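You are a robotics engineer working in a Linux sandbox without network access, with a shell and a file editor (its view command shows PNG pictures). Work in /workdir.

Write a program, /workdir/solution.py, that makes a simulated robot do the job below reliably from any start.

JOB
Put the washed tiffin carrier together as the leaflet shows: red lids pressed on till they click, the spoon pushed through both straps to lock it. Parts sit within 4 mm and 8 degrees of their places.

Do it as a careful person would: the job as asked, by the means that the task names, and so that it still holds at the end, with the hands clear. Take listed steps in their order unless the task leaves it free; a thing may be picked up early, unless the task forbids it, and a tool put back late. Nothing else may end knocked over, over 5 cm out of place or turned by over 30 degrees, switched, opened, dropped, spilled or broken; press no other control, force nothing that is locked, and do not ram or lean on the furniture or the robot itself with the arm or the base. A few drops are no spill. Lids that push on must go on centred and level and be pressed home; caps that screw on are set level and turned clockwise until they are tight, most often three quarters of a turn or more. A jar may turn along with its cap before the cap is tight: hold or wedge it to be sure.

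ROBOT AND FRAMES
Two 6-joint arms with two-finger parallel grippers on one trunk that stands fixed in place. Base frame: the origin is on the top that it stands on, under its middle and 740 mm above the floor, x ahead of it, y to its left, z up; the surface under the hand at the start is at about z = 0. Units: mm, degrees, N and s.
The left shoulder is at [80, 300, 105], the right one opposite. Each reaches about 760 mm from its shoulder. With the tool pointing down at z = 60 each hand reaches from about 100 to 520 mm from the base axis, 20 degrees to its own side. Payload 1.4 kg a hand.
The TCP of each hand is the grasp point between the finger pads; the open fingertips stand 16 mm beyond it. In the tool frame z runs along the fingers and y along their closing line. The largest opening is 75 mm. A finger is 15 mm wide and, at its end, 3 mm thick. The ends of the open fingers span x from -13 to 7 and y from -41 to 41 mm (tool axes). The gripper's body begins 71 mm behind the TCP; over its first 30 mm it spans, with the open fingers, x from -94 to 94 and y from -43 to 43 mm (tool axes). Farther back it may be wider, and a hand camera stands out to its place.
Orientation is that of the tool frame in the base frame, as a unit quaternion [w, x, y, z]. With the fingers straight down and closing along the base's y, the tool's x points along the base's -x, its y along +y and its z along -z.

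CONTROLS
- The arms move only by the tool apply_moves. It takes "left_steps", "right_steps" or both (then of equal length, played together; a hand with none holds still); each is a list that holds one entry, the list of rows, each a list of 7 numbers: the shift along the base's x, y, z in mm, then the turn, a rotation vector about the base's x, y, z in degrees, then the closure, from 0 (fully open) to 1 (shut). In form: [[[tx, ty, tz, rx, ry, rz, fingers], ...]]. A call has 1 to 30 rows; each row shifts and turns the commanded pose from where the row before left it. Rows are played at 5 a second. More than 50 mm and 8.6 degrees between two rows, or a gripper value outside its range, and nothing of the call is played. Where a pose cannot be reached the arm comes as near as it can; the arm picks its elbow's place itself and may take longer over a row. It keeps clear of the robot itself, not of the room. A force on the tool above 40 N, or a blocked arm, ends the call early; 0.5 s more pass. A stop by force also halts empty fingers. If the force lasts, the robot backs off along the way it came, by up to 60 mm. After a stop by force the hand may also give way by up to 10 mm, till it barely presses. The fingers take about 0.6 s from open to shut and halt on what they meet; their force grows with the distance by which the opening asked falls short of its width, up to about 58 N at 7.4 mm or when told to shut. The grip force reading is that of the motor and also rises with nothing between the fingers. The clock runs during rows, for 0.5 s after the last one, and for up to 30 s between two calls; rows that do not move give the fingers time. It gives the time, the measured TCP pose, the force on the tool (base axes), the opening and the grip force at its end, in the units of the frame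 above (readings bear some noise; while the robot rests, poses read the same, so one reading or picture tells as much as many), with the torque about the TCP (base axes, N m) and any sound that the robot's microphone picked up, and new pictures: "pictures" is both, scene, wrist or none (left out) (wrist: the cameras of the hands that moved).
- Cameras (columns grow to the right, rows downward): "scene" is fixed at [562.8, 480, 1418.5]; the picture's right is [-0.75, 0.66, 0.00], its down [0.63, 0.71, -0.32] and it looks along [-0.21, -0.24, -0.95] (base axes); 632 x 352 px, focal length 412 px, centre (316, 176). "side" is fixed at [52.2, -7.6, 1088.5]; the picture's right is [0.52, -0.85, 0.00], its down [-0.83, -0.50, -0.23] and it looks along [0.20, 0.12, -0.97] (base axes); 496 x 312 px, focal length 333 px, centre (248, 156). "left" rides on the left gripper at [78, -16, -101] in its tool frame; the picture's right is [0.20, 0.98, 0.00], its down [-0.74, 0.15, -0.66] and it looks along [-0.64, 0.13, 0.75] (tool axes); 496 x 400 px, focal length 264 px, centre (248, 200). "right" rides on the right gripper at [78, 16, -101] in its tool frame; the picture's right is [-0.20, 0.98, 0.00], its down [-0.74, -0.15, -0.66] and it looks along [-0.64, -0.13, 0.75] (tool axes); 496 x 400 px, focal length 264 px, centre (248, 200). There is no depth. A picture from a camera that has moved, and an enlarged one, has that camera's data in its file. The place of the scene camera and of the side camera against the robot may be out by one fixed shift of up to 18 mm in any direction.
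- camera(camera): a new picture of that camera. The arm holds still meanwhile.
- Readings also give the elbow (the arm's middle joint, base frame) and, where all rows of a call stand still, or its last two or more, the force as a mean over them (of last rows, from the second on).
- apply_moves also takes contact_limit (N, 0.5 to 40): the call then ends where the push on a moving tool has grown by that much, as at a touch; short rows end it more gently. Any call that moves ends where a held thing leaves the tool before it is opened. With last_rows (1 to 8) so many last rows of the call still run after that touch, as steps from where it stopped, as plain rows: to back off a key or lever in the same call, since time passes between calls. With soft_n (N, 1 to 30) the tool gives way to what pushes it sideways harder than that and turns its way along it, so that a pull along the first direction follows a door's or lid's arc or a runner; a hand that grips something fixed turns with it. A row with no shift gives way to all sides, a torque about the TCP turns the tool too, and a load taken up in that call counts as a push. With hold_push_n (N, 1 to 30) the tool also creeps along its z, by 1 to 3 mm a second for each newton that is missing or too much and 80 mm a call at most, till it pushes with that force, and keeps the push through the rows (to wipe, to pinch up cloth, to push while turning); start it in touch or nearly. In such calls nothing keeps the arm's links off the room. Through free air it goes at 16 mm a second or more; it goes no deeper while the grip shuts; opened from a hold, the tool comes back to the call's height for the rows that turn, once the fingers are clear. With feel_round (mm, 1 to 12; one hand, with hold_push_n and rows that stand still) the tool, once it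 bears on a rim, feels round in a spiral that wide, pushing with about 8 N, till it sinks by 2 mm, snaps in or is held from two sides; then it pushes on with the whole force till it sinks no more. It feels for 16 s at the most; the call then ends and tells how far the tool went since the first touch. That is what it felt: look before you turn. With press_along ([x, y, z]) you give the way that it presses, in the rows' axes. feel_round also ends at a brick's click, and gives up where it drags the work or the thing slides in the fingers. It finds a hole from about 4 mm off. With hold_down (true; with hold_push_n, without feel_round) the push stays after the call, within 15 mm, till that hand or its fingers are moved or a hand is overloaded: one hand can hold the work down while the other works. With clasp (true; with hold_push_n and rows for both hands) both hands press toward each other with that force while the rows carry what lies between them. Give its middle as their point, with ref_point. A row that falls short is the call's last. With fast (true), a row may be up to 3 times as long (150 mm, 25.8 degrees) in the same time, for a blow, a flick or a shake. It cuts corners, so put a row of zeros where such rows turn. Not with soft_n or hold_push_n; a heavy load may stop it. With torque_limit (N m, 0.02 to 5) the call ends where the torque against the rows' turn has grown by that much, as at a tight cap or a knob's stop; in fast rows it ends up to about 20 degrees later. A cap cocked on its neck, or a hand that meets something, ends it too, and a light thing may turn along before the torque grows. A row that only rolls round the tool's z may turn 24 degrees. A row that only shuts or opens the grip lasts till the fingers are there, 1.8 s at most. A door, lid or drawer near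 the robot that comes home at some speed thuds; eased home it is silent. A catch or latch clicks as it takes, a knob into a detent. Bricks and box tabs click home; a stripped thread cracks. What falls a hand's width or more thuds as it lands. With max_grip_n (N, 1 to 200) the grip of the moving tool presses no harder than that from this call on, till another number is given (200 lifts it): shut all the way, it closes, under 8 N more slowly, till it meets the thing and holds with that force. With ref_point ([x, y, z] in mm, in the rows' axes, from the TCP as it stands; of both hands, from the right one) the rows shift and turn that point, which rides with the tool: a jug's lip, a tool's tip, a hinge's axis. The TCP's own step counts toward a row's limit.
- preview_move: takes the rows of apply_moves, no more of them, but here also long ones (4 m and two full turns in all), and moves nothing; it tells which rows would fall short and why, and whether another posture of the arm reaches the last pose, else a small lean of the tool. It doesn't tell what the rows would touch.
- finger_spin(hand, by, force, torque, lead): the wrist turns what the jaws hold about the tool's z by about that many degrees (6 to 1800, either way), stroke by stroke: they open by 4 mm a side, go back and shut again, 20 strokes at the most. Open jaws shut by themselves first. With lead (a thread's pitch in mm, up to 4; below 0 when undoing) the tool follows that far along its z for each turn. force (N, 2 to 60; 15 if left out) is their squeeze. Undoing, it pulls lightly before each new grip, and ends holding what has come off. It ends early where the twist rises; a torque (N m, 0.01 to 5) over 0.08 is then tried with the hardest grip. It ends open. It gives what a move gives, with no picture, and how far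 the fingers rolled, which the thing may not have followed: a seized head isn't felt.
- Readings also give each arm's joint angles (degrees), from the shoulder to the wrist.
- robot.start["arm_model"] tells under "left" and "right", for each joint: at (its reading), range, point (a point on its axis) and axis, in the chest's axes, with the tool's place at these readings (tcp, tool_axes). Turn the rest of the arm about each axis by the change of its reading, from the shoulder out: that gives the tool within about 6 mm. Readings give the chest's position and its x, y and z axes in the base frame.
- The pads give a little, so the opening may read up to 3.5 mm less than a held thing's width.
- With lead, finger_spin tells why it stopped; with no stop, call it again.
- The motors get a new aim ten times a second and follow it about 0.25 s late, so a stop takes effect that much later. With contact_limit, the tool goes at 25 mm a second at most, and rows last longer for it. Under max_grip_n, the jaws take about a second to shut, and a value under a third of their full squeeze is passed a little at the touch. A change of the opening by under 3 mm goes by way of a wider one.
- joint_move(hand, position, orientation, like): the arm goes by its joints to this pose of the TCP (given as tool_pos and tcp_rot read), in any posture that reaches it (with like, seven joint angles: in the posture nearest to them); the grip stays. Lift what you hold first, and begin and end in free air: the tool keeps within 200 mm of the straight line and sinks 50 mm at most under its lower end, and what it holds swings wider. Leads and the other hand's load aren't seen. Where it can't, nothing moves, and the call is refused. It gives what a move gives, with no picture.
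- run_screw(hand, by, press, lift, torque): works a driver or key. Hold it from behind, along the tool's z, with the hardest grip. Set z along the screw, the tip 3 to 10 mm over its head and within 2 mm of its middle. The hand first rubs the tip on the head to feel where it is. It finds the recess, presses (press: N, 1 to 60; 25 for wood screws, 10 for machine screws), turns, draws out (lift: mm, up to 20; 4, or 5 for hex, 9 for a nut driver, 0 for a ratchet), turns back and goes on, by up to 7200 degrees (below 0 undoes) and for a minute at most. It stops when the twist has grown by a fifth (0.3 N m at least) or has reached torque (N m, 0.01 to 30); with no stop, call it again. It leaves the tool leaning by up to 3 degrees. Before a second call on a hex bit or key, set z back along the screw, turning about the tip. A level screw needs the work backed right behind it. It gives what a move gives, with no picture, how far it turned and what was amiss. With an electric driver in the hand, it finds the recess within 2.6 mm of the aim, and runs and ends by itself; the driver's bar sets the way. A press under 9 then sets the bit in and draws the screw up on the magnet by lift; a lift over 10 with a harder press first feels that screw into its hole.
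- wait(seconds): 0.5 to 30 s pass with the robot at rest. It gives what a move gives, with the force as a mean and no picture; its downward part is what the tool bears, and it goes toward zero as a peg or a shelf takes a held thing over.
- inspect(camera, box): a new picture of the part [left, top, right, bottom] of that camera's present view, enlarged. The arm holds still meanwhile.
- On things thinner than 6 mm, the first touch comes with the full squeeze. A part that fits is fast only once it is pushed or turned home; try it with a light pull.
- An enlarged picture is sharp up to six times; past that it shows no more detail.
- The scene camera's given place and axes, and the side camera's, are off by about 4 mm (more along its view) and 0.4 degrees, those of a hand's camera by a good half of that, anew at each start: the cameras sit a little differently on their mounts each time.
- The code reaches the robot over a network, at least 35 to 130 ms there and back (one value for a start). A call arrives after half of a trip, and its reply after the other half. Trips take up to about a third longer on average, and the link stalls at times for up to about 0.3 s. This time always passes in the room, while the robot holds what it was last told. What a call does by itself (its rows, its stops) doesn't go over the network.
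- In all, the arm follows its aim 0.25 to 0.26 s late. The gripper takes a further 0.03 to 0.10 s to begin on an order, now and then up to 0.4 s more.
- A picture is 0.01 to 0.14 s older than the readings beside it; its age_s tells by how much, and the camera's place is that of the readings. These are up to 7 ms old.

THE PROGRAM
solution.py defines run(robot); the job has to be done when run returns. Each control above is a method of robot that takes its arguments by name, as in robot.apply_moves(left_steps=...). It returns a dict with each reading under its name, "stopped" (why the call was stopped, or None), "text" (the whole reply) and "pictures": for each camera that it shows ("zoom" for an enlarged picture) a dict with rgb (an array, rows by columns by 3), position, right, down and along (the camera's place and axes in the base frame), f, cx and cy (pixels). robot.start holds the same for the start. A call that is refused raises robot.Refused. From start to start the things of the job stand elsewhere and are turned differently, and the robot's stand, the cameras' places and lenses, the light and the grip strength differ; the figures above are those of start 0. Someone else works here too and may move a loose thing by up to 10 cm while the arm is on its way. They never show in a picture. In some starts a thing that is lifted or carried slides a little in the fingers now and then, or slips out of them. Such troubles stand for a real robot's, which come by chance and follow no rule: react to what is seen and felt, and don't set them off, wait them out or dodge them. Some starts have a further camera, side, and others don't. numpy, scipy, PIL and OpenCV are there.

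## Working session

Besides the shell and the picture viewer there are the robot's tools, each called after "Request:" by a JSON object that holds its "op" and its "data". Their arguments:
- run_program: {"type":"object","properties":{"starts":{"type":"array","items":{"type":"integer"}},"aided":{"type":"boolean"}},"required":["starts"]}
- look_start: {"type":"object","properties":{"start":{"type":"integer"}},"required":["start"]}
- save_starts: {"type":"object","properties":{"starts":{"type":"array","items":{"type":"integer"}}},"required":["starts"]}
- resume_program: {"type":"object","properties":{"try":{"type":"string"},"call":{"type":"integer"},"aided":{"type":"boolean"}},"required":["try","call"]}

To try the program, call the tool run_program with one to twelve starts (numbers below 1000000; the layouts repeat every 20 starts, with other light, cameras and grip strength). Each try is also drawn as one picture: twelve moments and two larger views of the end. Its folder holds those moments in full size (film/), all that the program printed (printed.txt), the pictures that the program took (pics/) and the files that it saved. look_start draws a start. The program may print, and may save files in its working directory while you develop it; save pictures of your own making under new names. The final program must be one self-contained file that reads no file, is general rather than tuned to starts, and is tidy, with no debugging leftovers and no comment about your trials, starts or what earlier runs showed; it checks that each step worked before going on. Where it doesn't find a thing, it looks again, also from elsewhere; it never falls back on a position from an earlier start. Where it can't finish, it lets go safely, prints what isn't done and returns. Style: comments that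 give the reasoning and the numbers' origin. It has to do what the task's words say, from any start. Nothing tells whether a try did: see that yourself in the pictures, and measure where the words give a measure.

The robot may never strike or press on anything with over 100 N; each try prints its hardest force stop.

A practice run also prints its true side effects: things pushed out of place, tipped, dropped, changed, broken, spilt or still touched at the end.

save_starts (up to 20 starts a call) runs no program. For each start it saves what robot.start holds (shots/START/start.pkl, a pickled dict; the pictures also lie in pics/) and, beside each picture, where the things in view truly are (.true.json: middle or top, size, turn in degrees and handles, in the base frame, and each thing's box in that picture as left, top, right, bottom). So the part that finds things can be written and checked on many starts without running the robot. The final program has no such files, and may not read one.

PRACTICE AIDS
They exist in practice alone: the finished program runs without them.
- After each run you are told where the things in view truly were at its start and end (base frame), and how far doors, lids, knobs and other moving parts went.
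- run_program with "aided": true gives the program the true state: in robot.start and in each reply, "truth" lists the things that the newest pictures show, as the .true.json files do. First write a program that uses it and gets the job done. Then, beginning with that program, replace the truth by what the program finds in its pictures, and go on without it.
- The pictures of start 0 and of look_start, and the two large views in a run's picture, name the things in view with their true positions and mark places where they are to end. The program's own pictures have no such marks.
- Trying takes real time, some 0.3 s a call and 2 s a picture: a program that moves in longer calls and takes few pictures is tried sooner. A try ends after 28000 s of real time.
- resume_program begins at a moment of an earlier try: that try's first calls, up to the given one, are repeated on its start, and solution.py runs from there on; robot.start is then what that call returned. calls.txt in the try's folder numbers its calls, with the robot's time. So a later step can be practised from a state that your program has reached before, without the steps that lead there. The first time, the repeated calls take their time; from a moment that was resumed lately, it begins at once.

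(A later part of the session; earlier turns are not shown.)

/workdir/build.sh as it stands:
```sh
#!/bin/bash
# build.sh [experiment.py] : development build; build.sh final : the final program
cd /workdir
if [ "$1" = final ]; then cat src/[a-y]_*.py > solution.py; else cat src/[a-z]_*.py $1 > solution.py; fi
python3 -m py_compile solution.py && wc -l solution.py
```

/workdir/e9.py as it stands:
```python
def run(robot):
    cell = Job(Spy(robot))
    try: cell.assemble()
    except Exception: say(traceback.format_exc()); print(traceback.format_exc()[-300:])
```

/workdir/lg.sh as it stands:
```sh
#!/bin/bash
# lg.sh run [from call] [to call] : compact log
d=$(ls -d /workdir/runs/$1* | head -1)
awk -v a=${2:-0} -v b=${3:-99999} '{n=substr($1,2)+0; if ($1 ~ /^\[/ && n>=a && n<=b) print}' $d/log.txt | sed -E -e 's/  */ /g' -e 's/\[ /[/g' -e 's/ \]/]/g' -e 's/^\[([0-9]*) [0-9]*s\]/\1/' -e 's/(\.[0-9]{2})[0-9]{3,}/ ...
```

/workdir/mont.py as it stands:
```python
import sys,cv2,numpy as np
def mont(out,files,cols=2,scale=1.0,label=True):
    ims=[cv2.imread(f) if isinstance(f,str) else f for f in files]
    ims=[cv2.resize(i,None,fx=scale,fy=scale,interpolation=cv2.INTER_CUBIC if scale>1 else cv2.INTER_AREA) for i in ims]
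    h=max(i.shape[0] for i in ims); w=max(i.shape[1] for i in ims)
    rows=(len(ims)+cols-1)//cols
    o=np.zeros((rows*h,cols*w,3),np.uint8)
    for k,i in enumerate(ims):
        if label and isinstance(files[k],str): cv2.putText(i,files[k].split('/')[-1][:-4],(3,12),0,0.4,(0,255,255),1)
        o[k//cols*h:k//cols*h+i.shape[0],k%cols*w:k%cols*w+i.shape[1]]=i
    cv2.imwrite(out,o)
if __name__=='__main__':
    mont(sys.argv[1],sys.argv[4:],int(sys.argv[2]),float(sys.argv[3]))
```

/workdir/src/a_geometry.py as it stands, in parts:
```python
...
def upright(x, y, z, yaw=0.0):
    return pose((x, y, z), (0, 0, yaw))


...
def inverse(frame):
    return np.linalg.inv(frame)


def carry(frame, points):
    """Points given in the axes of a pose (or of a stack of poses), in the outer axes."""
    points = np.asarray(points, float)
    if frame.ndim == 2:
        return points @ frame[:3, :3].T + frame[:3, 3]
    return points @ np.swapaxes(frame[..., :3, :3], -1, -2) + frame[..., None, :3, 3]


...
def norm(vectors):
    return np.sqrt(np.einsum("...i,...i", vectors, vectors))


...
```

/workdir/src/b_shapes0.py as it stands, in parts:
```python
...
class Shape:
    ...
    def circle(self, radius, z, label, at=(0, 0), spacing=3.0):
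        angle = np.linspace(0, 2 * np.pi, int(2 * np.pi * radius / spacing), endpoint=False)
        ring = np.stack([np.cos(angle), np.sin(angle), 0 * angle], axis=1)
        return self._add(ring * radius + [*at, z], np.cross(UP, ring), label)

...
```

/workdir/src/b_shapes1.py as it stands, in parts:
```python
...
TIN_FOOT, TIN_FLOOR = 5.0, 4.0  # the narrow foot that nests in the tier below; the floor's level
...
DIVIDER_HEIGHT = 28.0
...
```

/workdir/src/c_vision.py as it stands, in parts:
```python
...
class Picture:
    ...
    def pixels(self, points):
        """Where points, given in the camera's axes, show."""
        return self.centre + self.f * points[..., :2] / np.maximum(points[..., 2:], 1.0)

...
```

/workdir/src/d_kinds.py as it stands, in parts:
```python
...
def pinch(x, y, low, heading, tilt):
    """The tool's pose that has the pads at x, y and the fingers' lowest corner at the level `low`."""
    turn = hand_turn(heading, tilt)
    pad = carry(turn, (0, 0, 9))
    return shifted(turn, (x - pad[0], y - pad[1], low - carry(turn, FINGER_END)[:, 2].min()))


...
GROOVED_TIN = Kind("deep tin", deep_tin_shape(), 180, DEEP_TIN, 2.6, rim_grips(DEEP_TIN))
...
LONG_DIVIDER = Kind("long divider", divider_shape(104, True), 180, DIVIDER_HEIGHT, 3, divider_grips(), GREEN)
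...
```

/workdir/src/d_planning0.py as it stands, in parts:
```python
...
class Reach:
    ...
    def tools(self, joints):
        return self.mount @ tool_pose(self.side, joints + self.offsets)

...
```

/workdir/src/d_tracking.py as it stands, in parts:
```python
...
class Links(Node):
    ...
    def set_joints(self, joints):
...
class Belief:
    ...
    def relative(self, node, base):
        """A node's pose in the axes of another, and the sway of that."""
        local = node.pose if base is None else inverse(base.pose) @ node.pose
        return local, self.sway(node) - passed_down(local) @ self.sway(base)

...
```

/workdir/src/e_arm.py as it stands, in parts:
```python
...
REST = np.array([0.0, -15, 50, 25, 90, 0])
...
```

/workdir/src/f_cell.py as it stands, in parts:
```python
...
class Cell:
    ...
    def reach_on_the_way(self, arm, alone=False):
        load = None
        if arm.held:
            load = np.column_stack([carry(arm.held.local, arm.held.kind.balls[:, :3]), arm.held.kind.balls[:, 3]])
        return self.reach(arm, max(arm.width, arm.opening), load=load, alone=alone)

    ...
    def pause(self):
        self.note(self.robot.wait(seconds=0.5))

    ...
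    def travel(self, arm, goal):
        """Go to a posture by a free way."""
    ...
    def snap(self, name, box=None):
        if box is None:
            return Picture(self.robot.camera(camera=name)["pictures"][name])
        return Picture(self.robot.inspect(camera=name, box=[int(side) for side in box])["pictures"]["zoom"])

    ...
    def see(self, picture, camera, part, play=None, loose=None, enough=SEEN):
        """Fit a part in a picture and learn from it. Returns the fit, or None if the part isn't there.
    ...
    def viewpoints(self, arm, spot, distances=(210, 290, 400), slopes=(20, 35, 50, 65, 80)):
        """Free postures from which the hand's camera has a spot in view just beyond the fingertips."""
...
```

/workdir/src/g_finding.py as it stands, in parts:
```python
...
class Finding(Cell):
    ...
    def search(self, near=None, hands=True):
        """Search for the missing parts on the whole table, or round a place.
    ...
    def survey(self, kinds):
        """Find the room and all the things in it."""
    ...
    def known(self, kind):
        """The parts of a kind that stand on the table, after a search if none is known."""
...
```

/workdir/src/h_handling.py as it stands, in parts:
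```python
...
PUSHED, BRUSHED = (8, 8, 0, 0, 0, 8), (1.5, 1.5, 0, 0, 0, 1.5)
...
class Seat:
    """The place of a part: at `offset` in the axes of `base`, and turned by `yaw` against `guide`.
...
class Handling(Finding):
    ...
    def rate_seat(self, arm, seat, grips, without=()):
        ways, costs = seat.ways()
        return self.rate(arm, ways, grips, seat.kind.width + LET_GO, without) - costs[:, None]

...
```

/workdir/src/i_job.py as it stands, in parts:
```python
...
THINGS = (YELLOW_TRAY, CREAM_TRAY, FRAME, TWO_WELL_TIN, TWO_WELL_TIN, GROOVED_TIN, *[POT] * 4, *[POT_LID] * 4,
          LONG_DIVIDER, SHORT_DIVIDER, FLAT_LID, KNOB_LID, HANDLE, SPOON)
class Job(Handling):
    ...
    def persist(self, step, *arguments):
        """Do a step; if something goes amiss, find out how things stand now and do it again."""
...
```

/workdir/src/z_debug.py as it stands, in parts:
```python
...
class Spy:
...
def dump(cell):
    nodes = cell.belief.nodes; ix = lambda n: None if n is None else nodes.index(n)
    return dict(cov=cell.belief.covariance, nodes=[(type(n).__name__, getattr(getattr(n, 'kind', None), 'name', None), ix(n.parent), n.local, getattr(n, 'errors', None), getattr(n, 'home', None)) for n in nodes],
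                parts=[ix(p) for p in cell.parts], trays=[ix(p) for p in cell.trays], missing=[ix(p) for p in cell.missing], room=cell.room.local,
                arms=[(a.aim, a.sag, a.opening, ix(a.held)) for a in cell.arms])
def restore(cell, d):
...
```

View /workdir/tmp/a.png

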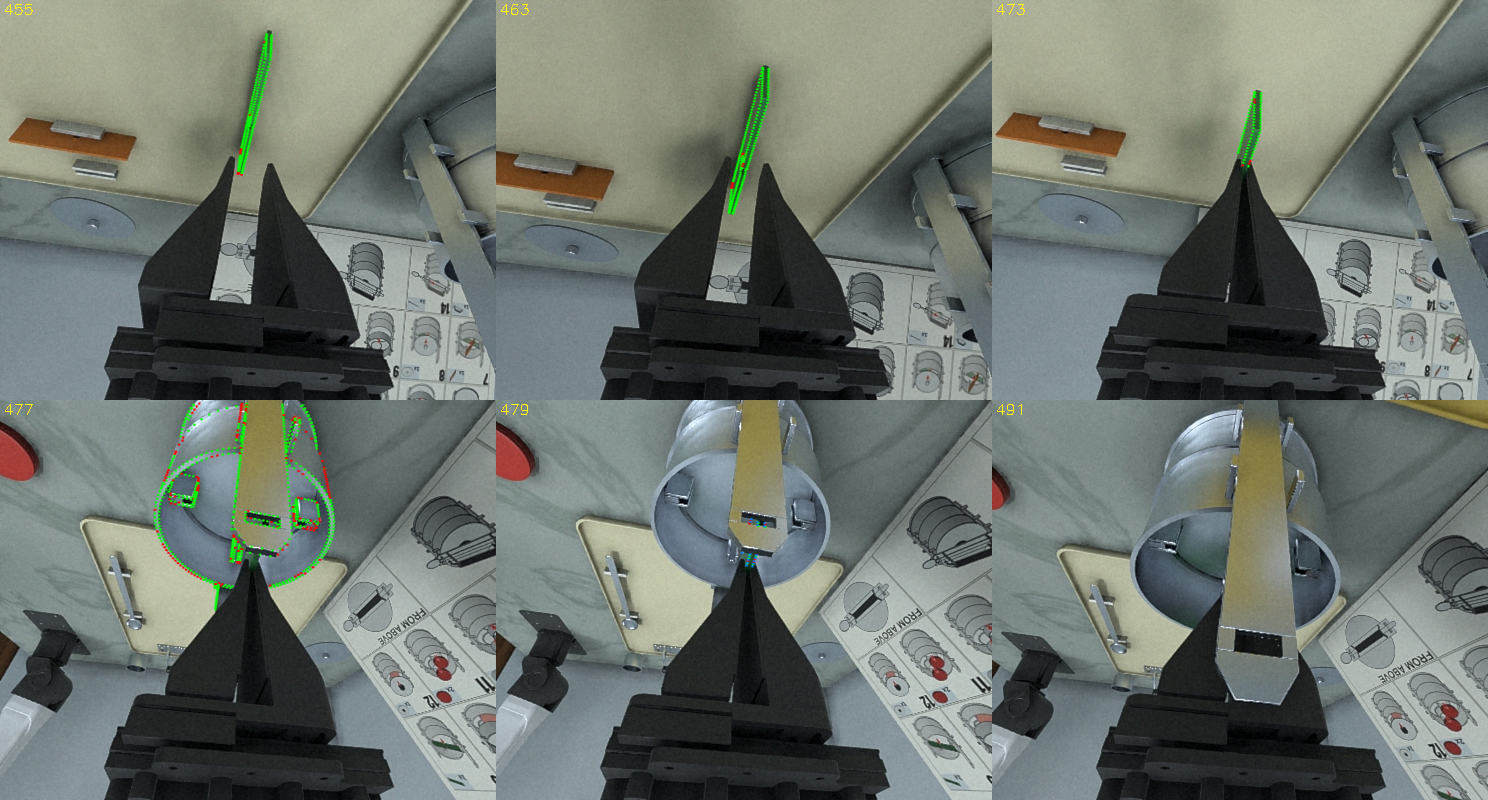

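```bash
cd /workdir && rm -f tmp/a.png; RAW=1 S=5 C=1 python3 vs.py 017_start1 479 && python3 -c "
import cv2
a=cv2.imread('tmp/a.png'); cv2.imwrite('tmp/b.png',a[200:1000,700:1800])"
```

```text
(no output)
```

View /workdir/tmp/b.png

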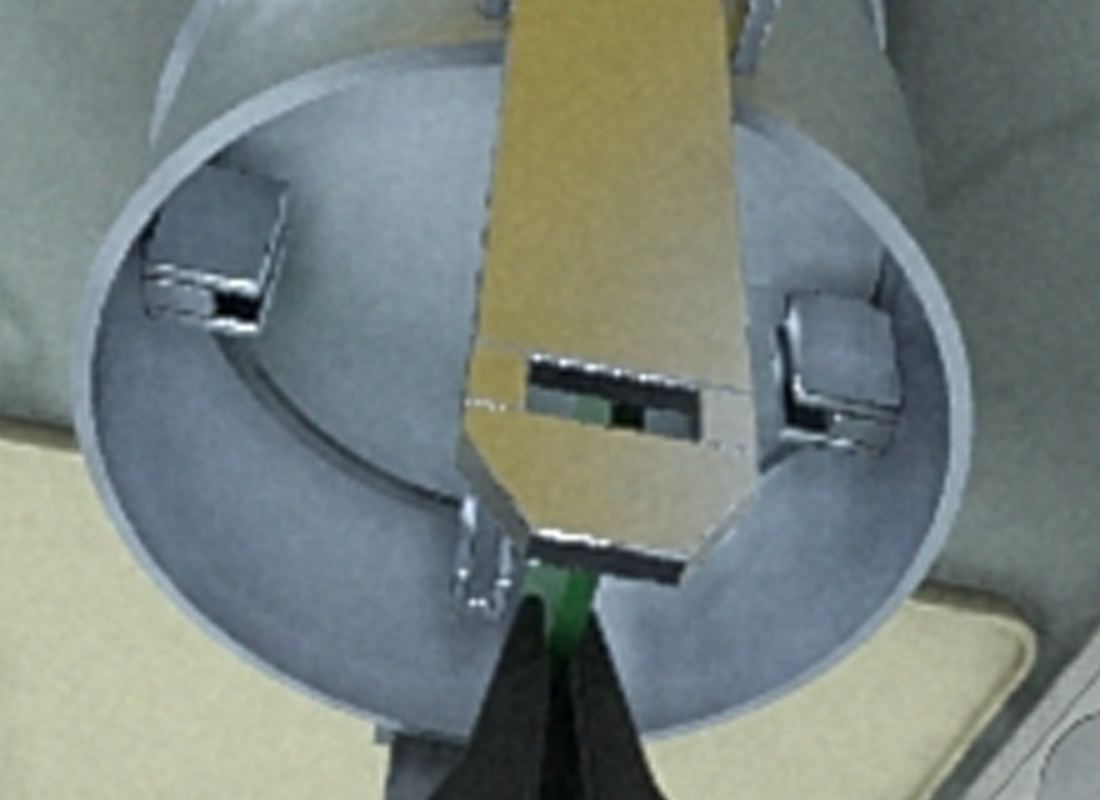

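```bash
cd /workdir && ./lg.sh 017_start1 0 135 | grep -v "glide" | cut -c1-130 | head -120
```

```text
12 found yellow tray [367. 398. 0.] 0 0.67
12 found cream tray [371. -137. -0.] 0 0.95
12 found knobbed lid [451. 482. 4.] 0 0.91
12 found flat lid [630. -229. 0.] 0 0.8
12 found two-well tin [291. 322. 4.] 130 0.77
12 found two-well tin [292. 482. 4.] 130 0.72
12 found frame [352. 142. -0.] 90 0.72
12 found deep tin [451. 322. 4.] 130 0.69
12 found red lid [162. 111. -0.] 0 1.0
12 found red lid [391. -365. -0.] 0 0.99
12 found red lid [371. -149. 4.] 0 0.99
12 found red lid [371. 7. 4.] 0 0.98
12 found handle [343. -296. 4.] 0 0.78
12 found long divider [499. -189. 4.] 90 0.64
12 found pot [215. -383. -0.] 0 0.91
12 found pot [74. 81. 0.] 0 0.87
12 found pot [298. -150. 4.] 0 0.85
12 found spoon [238. -98. 13.] -90 0.84
12 found pot [248. 105. 0.] 0 0.8
24 found short divider [449. -189. 4.] 90 0.56
28 see 28 frame: OK 0.69/9/620 [11.3 -25.3 3.2 1.1 0.9 3.7] sd [17.1 14.1 15.2]
28 see 28 deep tin: NO 0.39/14/456 [3.2 5.3 -3. 0.6 -0.5 0.3] sd [4.4 3. 1.3]
28 see 28 red lid: NO 0.03/1/132 [-2.6 -1.2 0.1 0. 0. -0.7] sd [3.2 1.9 1.]
31 see 31 frame: OK 0.86/14/689 [3.7 -9.5 4.1 -2.3 0.6 -0.5] sd [3.5 4.5 3.7]
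31 see 31 red lid: NO 0.17/8/94 [-6.6 -1.2 0.4 -0.1 -0. -0.9] sd [2.4 1.9 0.7]
31 see 31 pot: NO 0.23/7/189 [1.2 3.9 -0.7 0. -0.2 -0.6] sd [2. 2. 0.5]
34 see 34 frame: OK 0.80/7/613 [-1.2 1.9 -2.1 0.3 0.9 0.] sd [1.4 1.9 1.6]
34 see 34 two-well tin: NO 0.30/4/406 [1.7 3.7 0.6 -0.4 -0. 0.6] sd [2. 2.9 0.8]
34 see 34 red lid: NO 0.04/1/104 [-0.5 -1.6 0.1 0. 0. -0.1] sd [2.5 1.8 0.7]
37 see 37 frame: OK 0.84/3/696 [0. 0.3 0.1 -0.1 0.3 0.1] sd [1. 1.1 0.8]
37 see 37 two-well tin: NO 0.20/5/499 [3.8 3.7 0.3 -0.1 -0. 0.8] sd [2. 2.8 0.8]
37 see 37 red lid: NO 0.02/1/131 [1.5 -1.6 0.2 -0. 0. 0.2] sd [2.4 1.7 0.8]
41 see 41 frame: OK 0.75/1/709 [0.9 -6.9 3.7 -1. 0.4 0.1] sd [21.5 12.4 19.8]
44 see 44 frame: OK 0.75/5/661 [1.2 -1.4 4.6 -0. -0.5 0.] sd [2.4 2.8 3.7]
44 see 44 deep tin: OK 0.81/38/361 [8.4 12.4 -1.9 0.3 -0. 0.1] sd [2.5 2.8 0.8]
44 see 44 red lid: NO 0.11/14/98 [-4.8 4.9 -2.2 0.3 0. -0.2] sd [3. 2.4 0.9]
44 see 44 red lid: NO 0.03/3/132 [-2.7 0.9 -0.4 0.1 -0. -0.1] sd [2.3 1.7 0.6]
47 see 47 frame: OK 0.84/8/737 [-2.3 -0.5 -3.8 0.4 0.9 0.1] sd [1.6 1.4 2.]
47 see 47 red lid: NO 0.11/5/87 [-3.7 -0.6 0.9 0. 0.2 -0.1] sd [2. 2.2 0.8]
47 see 47 pot: NO 0.10/7/189 [-4.9 -1.6 0.5 -0. 0.1 -0.1] sd [1.9 2. 0.6]
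50 see 50 frame: OK 0.77/3/699 [-1.2 -1. 0.3 0. -0. -0.3] sd [1.1 1.1 1.3]
50 see 50 red lid: NO 0.04/2/132 [-1.4 1.7 -0.2 0. -0. -0.1] sd [2.2 1.8 0.6]
50 see 50 pot: NO 0.15/1/160 [0.6 -1.1 -0.2 -0. -0. 0.1] sd [2. 1.8 0.6]
50 PUT two-well tin cpu 13
50 fetch two-well tin left worth 7.5 wanted left 7.2 [309.03 491.89 4.] tilt 36.0
50 PICK left two-well tin
55 see 55 two-well tin: OK 0.73/25/352 0.80/5/334 [10.5 13.6 -0.1 -0.2 0.1 -3.5] sd [2.5 3.3 1.5]
61 see 61 two-well tin: OK 0.82/4/346 0.86/1/355 [-0.5 0.1 -0.7 0.1 -0. 0.5] sd [0.8 0.7 0.7]
68 width 2.2
68 PLACE left two-well tin
70 see 70 two-well tin: OK 0.90/4/234 [0.1 -1.4 -0.8 0. -0.1 3.5] sd [1.6 1.6 0.6]
73 see 73 frame: OK 0.82/3/491 0.82/1/491 [0.1 -1.1 0.6 -0.1 0.2 0.1] sd [1. 1. 0.8]
76 see 76 two-well tin: OK 0.86/2/234 [-0.1 -0. -0.3 0.1 0. -0.2] sd [0.4 0.4 0.3]
76 see 76 frame: OK 0.90/5/106 [0.6 -0.2 -0.5 0. 0.2 0.] sd [1.1 1.2 0.7]
82 see 82 two-well tin: OK 0.91/1/229 [-0. -0. -0.1 0.1 0. -0.1] sd [0.3 0.3 0.2]
82 see 82 frame: OK 0.83/5/171 0.79/2/171 [-1.4 -0. 0.8 -0. 0.2 -0.1] sd [0.9 0.8 0.6]
95 see 95 two-well tin: OK 0.89/0/213 [-0.1 0.1 -0. -0. 0. 0.] sd [0.2 0.3 0.2]
95 see 95 frame: OK 0.84/8/197 0.84/4/197 [-0.9 0.1 1.4 0. 0.1 -0.2] sd [0.7 0.9 0.6]
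104 see 104 two-well tin: OK 0.89/2/208 [-0.1 -0. 0.2 -0. 0. -0.] sd [0.2 0.2 0.1]
104 see 104 frame: OK 0.76/6/190 0.82/4/138 [-0.2 -1.2 0.7 -0. 0.2 -0.8] sd [0.5 0.6 0.5]
104 enter 6 0 False [0.2 -2.13 0.04 0.85] 
109 see 109 two-well tin: OK 0.86/1/346 [0.4 -0.2 0. -0.3 0.1 0.2] sd [1. 1. 0.7]
109 after True [0.27 -0.03 0.23 0.13]
113 truth tiffin frame [380.0, 157.0, 92.0] -90.0 0 [0.0, 184.0] belief [379.9 157.55 4.13] 89.2
113 truth two-well tin [381.0, 157.0, 28.0] -90.0 0 [4.0, 52.0] belief [379.9 157.55 4.13] 89.2
113 PUT pot cpu 17
113 fetch pot left worth 3.35 wanted left 3.14 [326.79 -135.23 4.] tilt 38.00
113 PICK left pot
117 see 117 pot: OK 0.18/4/178 0.93/20/188 [-37.5 -5.4 0.4 0.1 -0. -0.1] sd [3. 2.5 1.2]
123 see 123 pot: OK 0.85/5/188 0.85/1/188 [-0.9 -0.1 0.8 0.1 -0. -0.] sd [0.9 1.2 0.9]
```

```bash
cd /workdir && ls runs | grep "^01[3457]"; for r in 015_start0 015_start4 017_start0 017_start4 017_start3; do echo == $r; ./lg.sh $r | grep "see " | python3 -c "
import sys,re
for l in sys.stdin:
    m=re.search(r'\[([-\d. ]+)\] sd',l)
    if m:
        v=[float(x) for x in m.group(1).split()]
        if (v[0]**2+v[1]**2)**.5>9 or ' NO ' in l and 'red lid' not in l: print(l.strip()[:130])
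" | head -12; done; grep -n "" runs/017_start3/calls.txt | sed -n '432,434p' | cut -c1-250
```

```text
013_start0
014_start1
015_start0
015_start4
017_start0
017_start1
017_start3
017_start4
== 015_start0
6 see 6 frame: OK 0.81/4/501 [-24.7 -9.9 -23.6 -5.1 4.1 -2.7] sd [14.7 11.2 15.5]
19 see 19 frame: OK 0.81/3/652 [-16.1 -7.7 14.8 -0.8 2.9 -1.8] sd [22.1 12.2 19.6]
33 see 33 two-well tin: OK 0.83/6/432 0.83/3/429 [7.2 12.2 0.4 0.1 -0.2 3.6] sd [6.9 7.1 1.3]
146 see 146 pot: NO 0.20/16/187 0.34/12/187 [-9.5 22.9 -1.1 -0. -0.1 0.] sd [0.8 0.7 0.7]
== 015_start4
6 see 6 frame: OK 0.84/2/696 [14.4 7.8 15. 1.5 -2.2 2.2] sd [18.2 11.6 15.]
12 see 12 pot: OK 0.88/2/190 [-2.1 9.2 0.1 0. -0. 0.1] sd [7.4 6.9 0.6]
22 see 22 red lid: OK 0.92/3/132 [9.4 4.5 -0.2 0.1 0. 0.] sd [6.7 6.9 0.8]
237 see 237 pot: NO 0.38/46/100 0.54/23/110 [-6.6 -0.2 0.6 0.2 0. -1.] sd [0.5 0.4 0.4]
296 see 296 pot: NO 0.74/42/144 0.76/38/143 [1.4 1.2 2.7 -0.3 0.5 -0.1] sd [0.4 0.4 0.4]
308 see 308 deep tin: NO 0.15/3/474 0.23/12/357 [-20.3 -18.7 0. -0. 0. -4.9] sd [1.1 1.3 0.8]
== 017_start0
63 see 63 frame: OK 0.84/5/523 [22.1 27.2 -22.3 5. -3.7 -1.3] sd [16.9 15.1 15.5]
76 see 76 frame: OK 0.79/2/661 [15.6 7.1 15.7 0.7 -3.4 -1.7] sd [22.2 12.3 19.6]
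309 see 309 red lid: OK 0.36/7/53 0.70/12/58 [7.4 -8.1 3.8 2.3 13.2 -0.] sd [1.1 0.7 0.6]
== 017_start4
20 see 20 frame: OK 0.87/5/602 [-17.1 -14.6 19.1 -1.4 3.9 4.2] sd [23.8 14.7 15.6]
327 see 327 red lid: OK 0.58/32/110 0.82/30/110 [6.9 20.2 -1.3 -10. 1.2 -0.] sd [0.2 0.6 0.2]
353 see 353 red lid: OK 0.44/2/130 0.65/19/131 [3. 15.6 -10.4 0.6 1.1 0.] sd [0.8 2.1 0.2]
382 see 382 red lid: OK 0.65/16/114 0.76/5/118 [0.9 11. -5.3 -2. 0.5 0.] sd [3.3 4.6 0.2]
394 see 394 two-well tin: NO 0.57/9/249 0.60/10/246 [-0.2 -1.8 0.3 -0.3 -0.1 -0.6] sd [0.4 0.3 0.2]
== 017_start3
25 see 25 frame: OK 0.81/2/692 [6.5 18.9 15.8 1.9 -2.6 0.] sd [12.9 23.8 18.6]
599 see 599 two-well tin: NO 0.19/1/293 0.61/16/238 [-4.1 3.9 9.4 1.5 -19.7 -6.1] sd [0.2 0.2 0.2]
614 see 614 two-well tin: NO 0.18/1/292 0.61/16/237 [0.3 -1.9 10.8 1.2 -19.9 -3.2] sd [0.2 0.2 0.2]
432:432 727.3 s apply_moves
433:433 728.4 s wait
434:434 728.5 s camera
```

View /workdir/runs/017_start3/film.png

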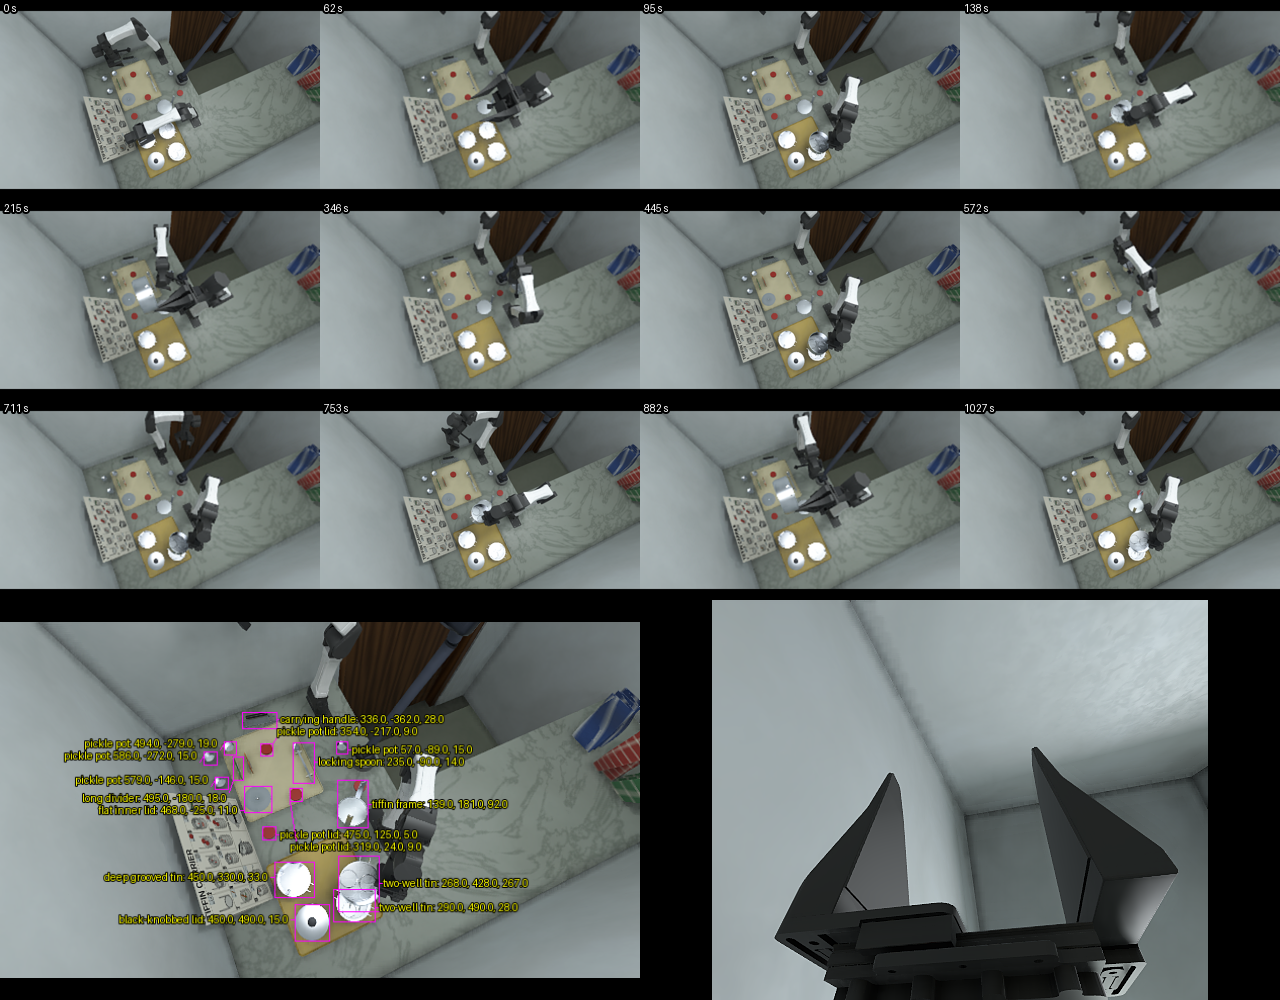

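```bash
cd /workdir && ls runs/017_start1/pics/*.png | head -22 | xargs -n1 basename | tr '\n' ' '; sed -n 1,30p runs/017_start1/calls.txt | awk '{printf "%s:%s:%s ", $1,$2,$4}'; python3 - <<'EOF'
import glob,json,cv2,numpy as np
fs=sorted(glob.glob('/workdir/runs/017_start1/pics/*_scene.png'))[:4]
print(fs)
from mont import mont
ims=[cv2.resize(cv2.imread(f),None,fx=1.2,fy=1.2) for f in fs]
import os
if os.path.exists('tmp/a.png'): os.remove('tmp/a.png')
mont('tmp/a.png',ims,2)
EOF
```

```text
000_left.png 000_right.png 000_scene.png 000_side.png 004_scene.png 005_zoom.png 006_zoom.png 007_zoom.png 008_zoom.png 009_zoom.png 010_zoom.png 011_zoom.png 012_zoom.png 013_zoom.png 017_scene.png 018_zoom.png 019_zoom.png 020_zoom.png 021_zoom.png 022_zoom.png 023_zoom.png 024_zoom.png 1:4.8:apply_moves 2:9.5:apply_moves 3:9.6:camera 4:9.7:inspect 5:9.8:inspect 6:9.9:inspect 7:9.9:inspect 8:10.0:inspect 9:10.1:inspect 10:10.2:inspect 11:10.3:inspect 12:10.4:inspect 13:21.2:apply_moves 14:24.2:apply_moves 15:24.3:camera 16:24.4:inspect 17:24.5:inspect 18:24.6:inspect 19:24.7:inspect 20:24.8:inspect 21:24.8:inspect 22:24.9:inspect 23:25.0:inspect 24:25.1:inspect 25:28.7:apply_moves 26:30.5:apply_moves 27:31.6:wait 28:31.6:camera 29:35.6:apply_moves 30:36.7:wait ['/workdir/runs/017_start1/pics/000_scene.png', '/workdir/runs/017_start1/pics/004_scene.png', '/workdir/runs/017_start1/pics/017_scene.png']
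```

View /workdir/tmp/a.png

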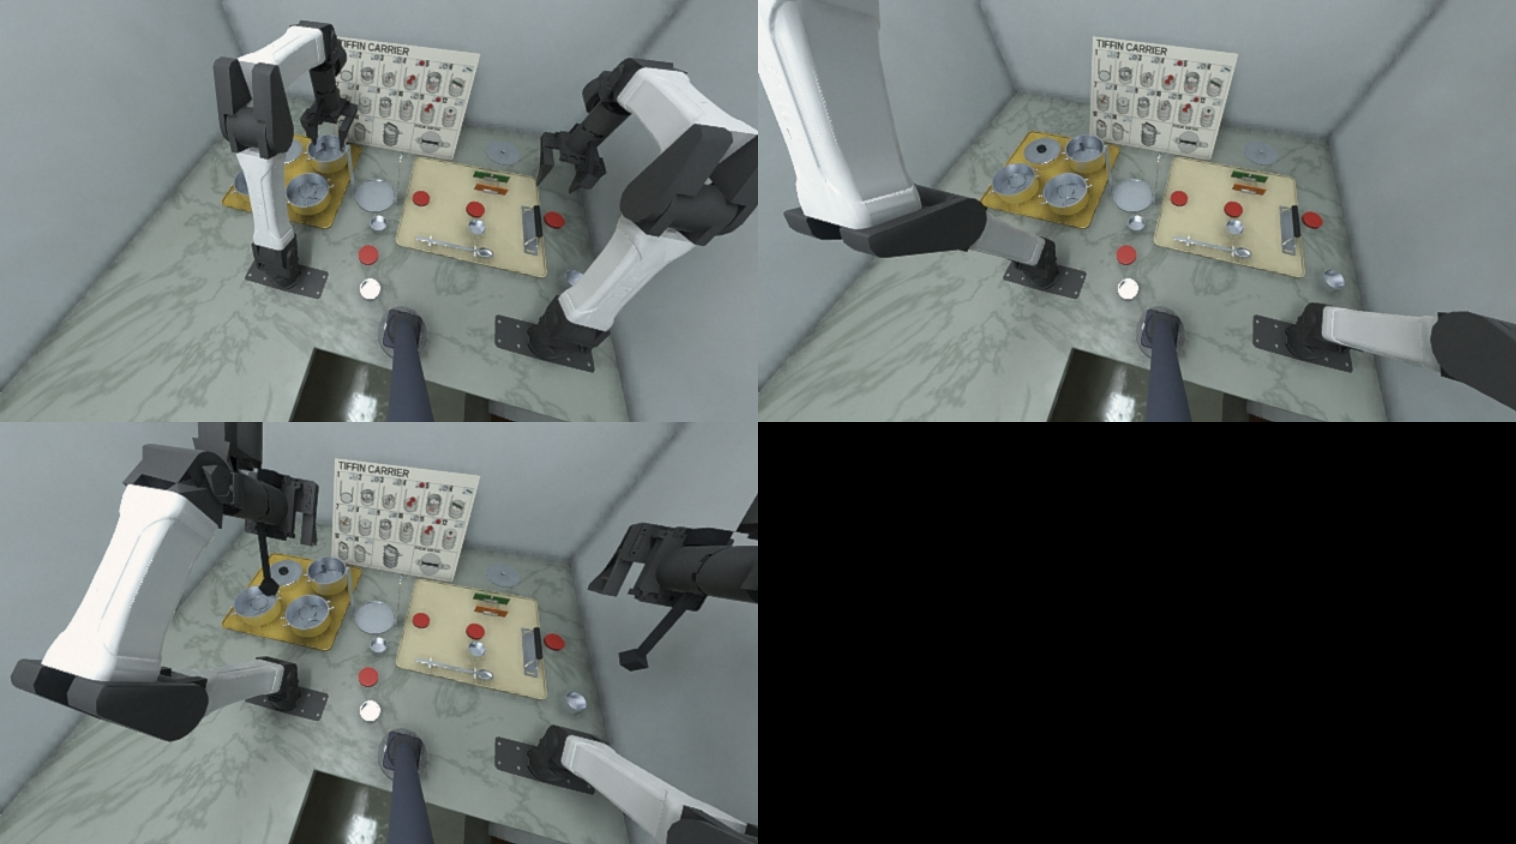

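```bash
cd /workdir && cat > hz.py <<'EOF'
# offline harness: from hz import *; cell = load('017_start0', 435)
import glob, pickle, os
_cwd = os.getcwd(); os.makedirs('/workdir/tmp/h', exist_ok=True); os.chdir('/workdir/tmp/h')
exec(''.join(open(f).read() for f in sorted(glob.glob('/workdir/src/[a-z]_*.py'))), globals())
os.chdir(_cwd)
def say(*a): print(*a)
class Fake:
    Refused = Exception; truth = None
    def __init__(s, n): s.start = pickle.load(open(f'/workdir/shots/{n % 20}/start.pkl', 'rb'))
def load(run, call):
    cell = Job(Fake(int(run.split('start')[1])))
    restore(cell, pickle.load(open(f'/workdir/runs/{run}/state_{call:04d}.pkl', 'rb')))
    for a in cell.arms: a.links.set_joints(REST)
    return cell
def part_of(cell, kind, k=0): return [p for p in cell.parts if p.kind is kind][k]
EOF
cat > tmp/t1.py <<'EOF'
import sys; sys.path.insert(0,'/workdir')
from hz import *
cell = load('017_start0', 435)
deep = part_of(cell, GROOVED_TIN); div = part_of(cell, LONG_DIVIDER); arm = cell.arms[0]
xs=(-44,-38,-32,-26,-20,-14); tilts=(0,5,10,13,16,20,24)
for early, depth in ((10,10),(16,10),(16,7),(20,7)):
    seat = Seat(LONG_DIVIDER, deep, (0,0,TIN_FLOOR),(28,),0.7,75,early=early)
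    grips = np.array([pinch(x,0,DIVIDER_HEIGHT-depth,0,t) for x in xs for t in tilts])
    e = cell.rate_seat(arm, seat, grips, [div])
    print(early, depth); print(e.max(axis=0).reshape(len(xs),-1).round(1))
EOF
python3 tmp/t1.py
```

```text
10 10
[[-inf -inf -inf -inf -inf -inf -inf]
 [-inf -inf -inf -inf -inf -inf -inf]
 [-inf -inf -inf -inf -inf -inf -inf]
 [-inf -inf -inf -inf -inf -inf -inf]
 [-inf -inf -inf -inf -0.3 -inf -inf]
 [-inf -inf -inf -inf -1.8 -0.3 -inf]]
16 10
[[-inf -inf -inf -inf -inf -inf -inf]
 [-inf -inf -inf -inf -inf -inf -inf]
 [-inf -inf -inf -inf -inf -inf -inf]
 [-inf -inf -inf -inf -inf -inf -inf]
 [-inf -inf -inf -inf -0.3 -inf -inf]
 [-inf -inf -inf -inf -1.7 -0.3 -inf]]
16 7
[[-inf -inf -inf -inf -inf -inf -inf]
 [-inf -inf -inf -inf -inf -inf -inf]
 [-inf -inf -inf -inf -inf -inf -inf]
 [-inf -inf -inf -inf -inf -inf -inf]
 [-inf -inf -inf -inf -inf -inf -inf]
 [-inf -inf -inf -inf -inf -0.3 -inf]]
20 7
[[-inf -inf -inf -inf -inf -inf -inf]
 [-inf -inf -inf -inf -inf -inf -inf]
 [-inf -inf -inf -inf -inf -inf -inf]
 [-inf -inf -inf -inf -inf -inf -inf]
 [-inf -inf -inf -inf -inf -inf -inf]
 [-inf -inf -inf -inf -inf -0.1 -inf]]
```

```bash
cd /workdir && cat > e11.py <<'EOF'
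def run(robot):
    cell = Job(Spy(robot)); out = []
    try:
        cell.survey(THINGS)
        arm = cell.arms[0]; cell.persist(cell.learn_arm, arm)
        deep = cell.known(GROOVED_TIN)[0]
        views = cell.viewpoints(arm, carry(deep.pose, (0, 0, 30)), (190, 230), (50, 65, 80))
        eyes = np.array([carry(inverse(deep.pose), (cell.reach_on_the_way(arm).tools(v) @ arm.camera.local)[:3, 3]) for v in views])
        for want in ((70, 0, 210), (0, 70, 210), (130, 0, 170), (0, 130, 170)):
            d = np.minimum(norm(eyes - want), norm(eyes * (-1, -1, 1) - want))
            cell.travel(arm, views[np.argmin(d)]); cell.pause()
            cell.see(cell.snap('left'), arm.camera, deep, PUSHED)
            T = cell.belief.relative(deep, arm.camera)[0]; lens = cell.lenses['left']
            for p in ((50, 0, 28), (-50, 0, 28), (0, 47, 28), (0, -47, 28)):
                c = np.clip(lens.pixels(carry(T, p)), (42, 34), (454, 366))
                pic = cell.snap('left', [c[0] - 41, c[1] - 33, c[0] + 41, c[1] + 33])
                out.append((pic.rgb, pic.f, pic.centre, T, p))
    except Exception: say(traceback.format_exc()); print(traceback.format_exc()[-300:])
    pickle.dump(out, open('grooves.pkl', 'wb'))
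EOF
./build.sh e11.py
```

```text
2342 solution.py
```

Request:
{"op": "run_program", "data": {"starts": [2], "aided": true}}

```text
start 2: the program ran to its end; ended at 66 s after 52 calls; force stops 0; side effects: none; picture: runs/018_start2/film.png
truly, at the start (base frame, mm): tiffin frame middle [350.0, 150.0, 92.0], turned -90.0 degrees; two-well tin middle [290.0, 330.0, 28.0], turned -50.0 degrees; pickle pot middle [483.0, 186.0, 15.0], turned -3.0 degrees; pickle pot middle [237.0, 120.0, 15.0], turned -42.0 degrees; two-well tin middle [290.0, 490.0, 28.0], turned -50.0 degrees; pickle pot middle [377.0, -380.0, 15.0], turned -59.0 degrees; pickle pot middle [127.0, -93.0, 15.0], turned 102.0 degrees; deep grooved tin middle [450.0, 330.0, 33.0], turned -50.0 degrees; long divider middle [495.0, -180.0, 18.0], turned -90.0 degrees; short divider middle [445.0, -180.0, 18.0], turned -90.0 degrees; flat inner lid middle [468.0, -25.0, 11.0], turned -90.0 degrees; black-knobbed lid middle [450.0, 490.0, 15.0], turned -90.0 degrees; carrying handle middle [309.0, -263.0, 32.0], turned 21.0 degrees; locking spoon middle [235.0, -90.0, 14.0], turned -90.0 degrees; pickle pot lid middle [108.0, 79.0, 5.0], turned 47.0 degrees; pickle pot lid middle [340.0, 2.0, 9.0], turned 48.0 degrees
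truly, at the end (base frame, mm): tiffin frame middle [350.0, 150.0, 92.0], turned -90.0 degrees; two-well tin middle [290.0, 330.0, 28.0], turned -50.0 degrees; pickle pot middle [483.0, 186.0, 15.0], turned -3.0 degrees; pickle pot middle [237.0, 120.0, 15.0], turned -42.0 degrees; two-well tin middle [290.0, 490.0, 28.0], turned -50.0 degrees; pickle pot middle [377.0, -380.0, 15.0], turned -59.0 degrees; pickle pot middle [127.0, -93.0, 15.0], turned 102.0 degrees; deep grooved tin middle [450.0, 330.0, 33.0], turned -50.0 degrees; long divider middle [495.0, -180.0, 18.0], turned -90.0 degrees; short divider middle [445.0, -180.0, 18.0], turned -90.0 degrees; flat inner lid middle [468.0, -25.0, 11.0], turned -90.0 degrees; black-knobbed lid middle [450.0, 490.0, 15.0], turned -90.0 degrees; carrying handle middle [309.0, -263.0, 32.0], turned 21.0 degrees; locking spoon middle [235.0, -90.0, 14.0], turned -90.0 degrees; pickle pot lid middle [108.0, 79.0, 5.0], turned 47.0 degrees; pickle pot lid middle [340.0, 2.0, 9.0], turned 48.0 degrees
```

```bash
cd /workdir && cat > tmp/t2.py <<'EOF'
import sys; sys.path.insert(0,'/workdir')
from hz import *
from mont import mont
out = pickle.load(open('/workdir/runs/018_start2/grooves.pkl','rb')); ims=[]
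for k in map(int, sys.argv[1:]):
    rgb,f,c,T,p = out[k]; im = np.ascontiguousarray(np.clip(255*(rgb[...,::-1]/255.)**0.8,0,255).astype(np.uint8))
    R = upright(0,0,0,np.degrees(np.arctan2(p[1],p[0])))
    for x in (40,45,50,55):
        for y in (-2.2,2.2):
            q = carry(T@R,(x,y,30)); px = c+f*q[:2]/q[2]; cv2.circle(im,tuple(int(v) for v in px.round()),1,(0,0,255) if x%10 else (0,255,0),-1)
    cv2.putText(im,f"{k} {p} eye {carry(inverse(T@R),(0,0,0)).round()}",(3,14),0,.45,(0,255,255)); ims.append(im)
if os.path.exists('/workdir/tmp/a.png'): os.remove('/workdir/tmp/a.png')
mont('/workdir/tmp/a.png',ims,4)
EOF
python3 tmp/t2.py 0 1 2 3 4 5 6 7 8 9 14 15
```

```text
(no output)
```

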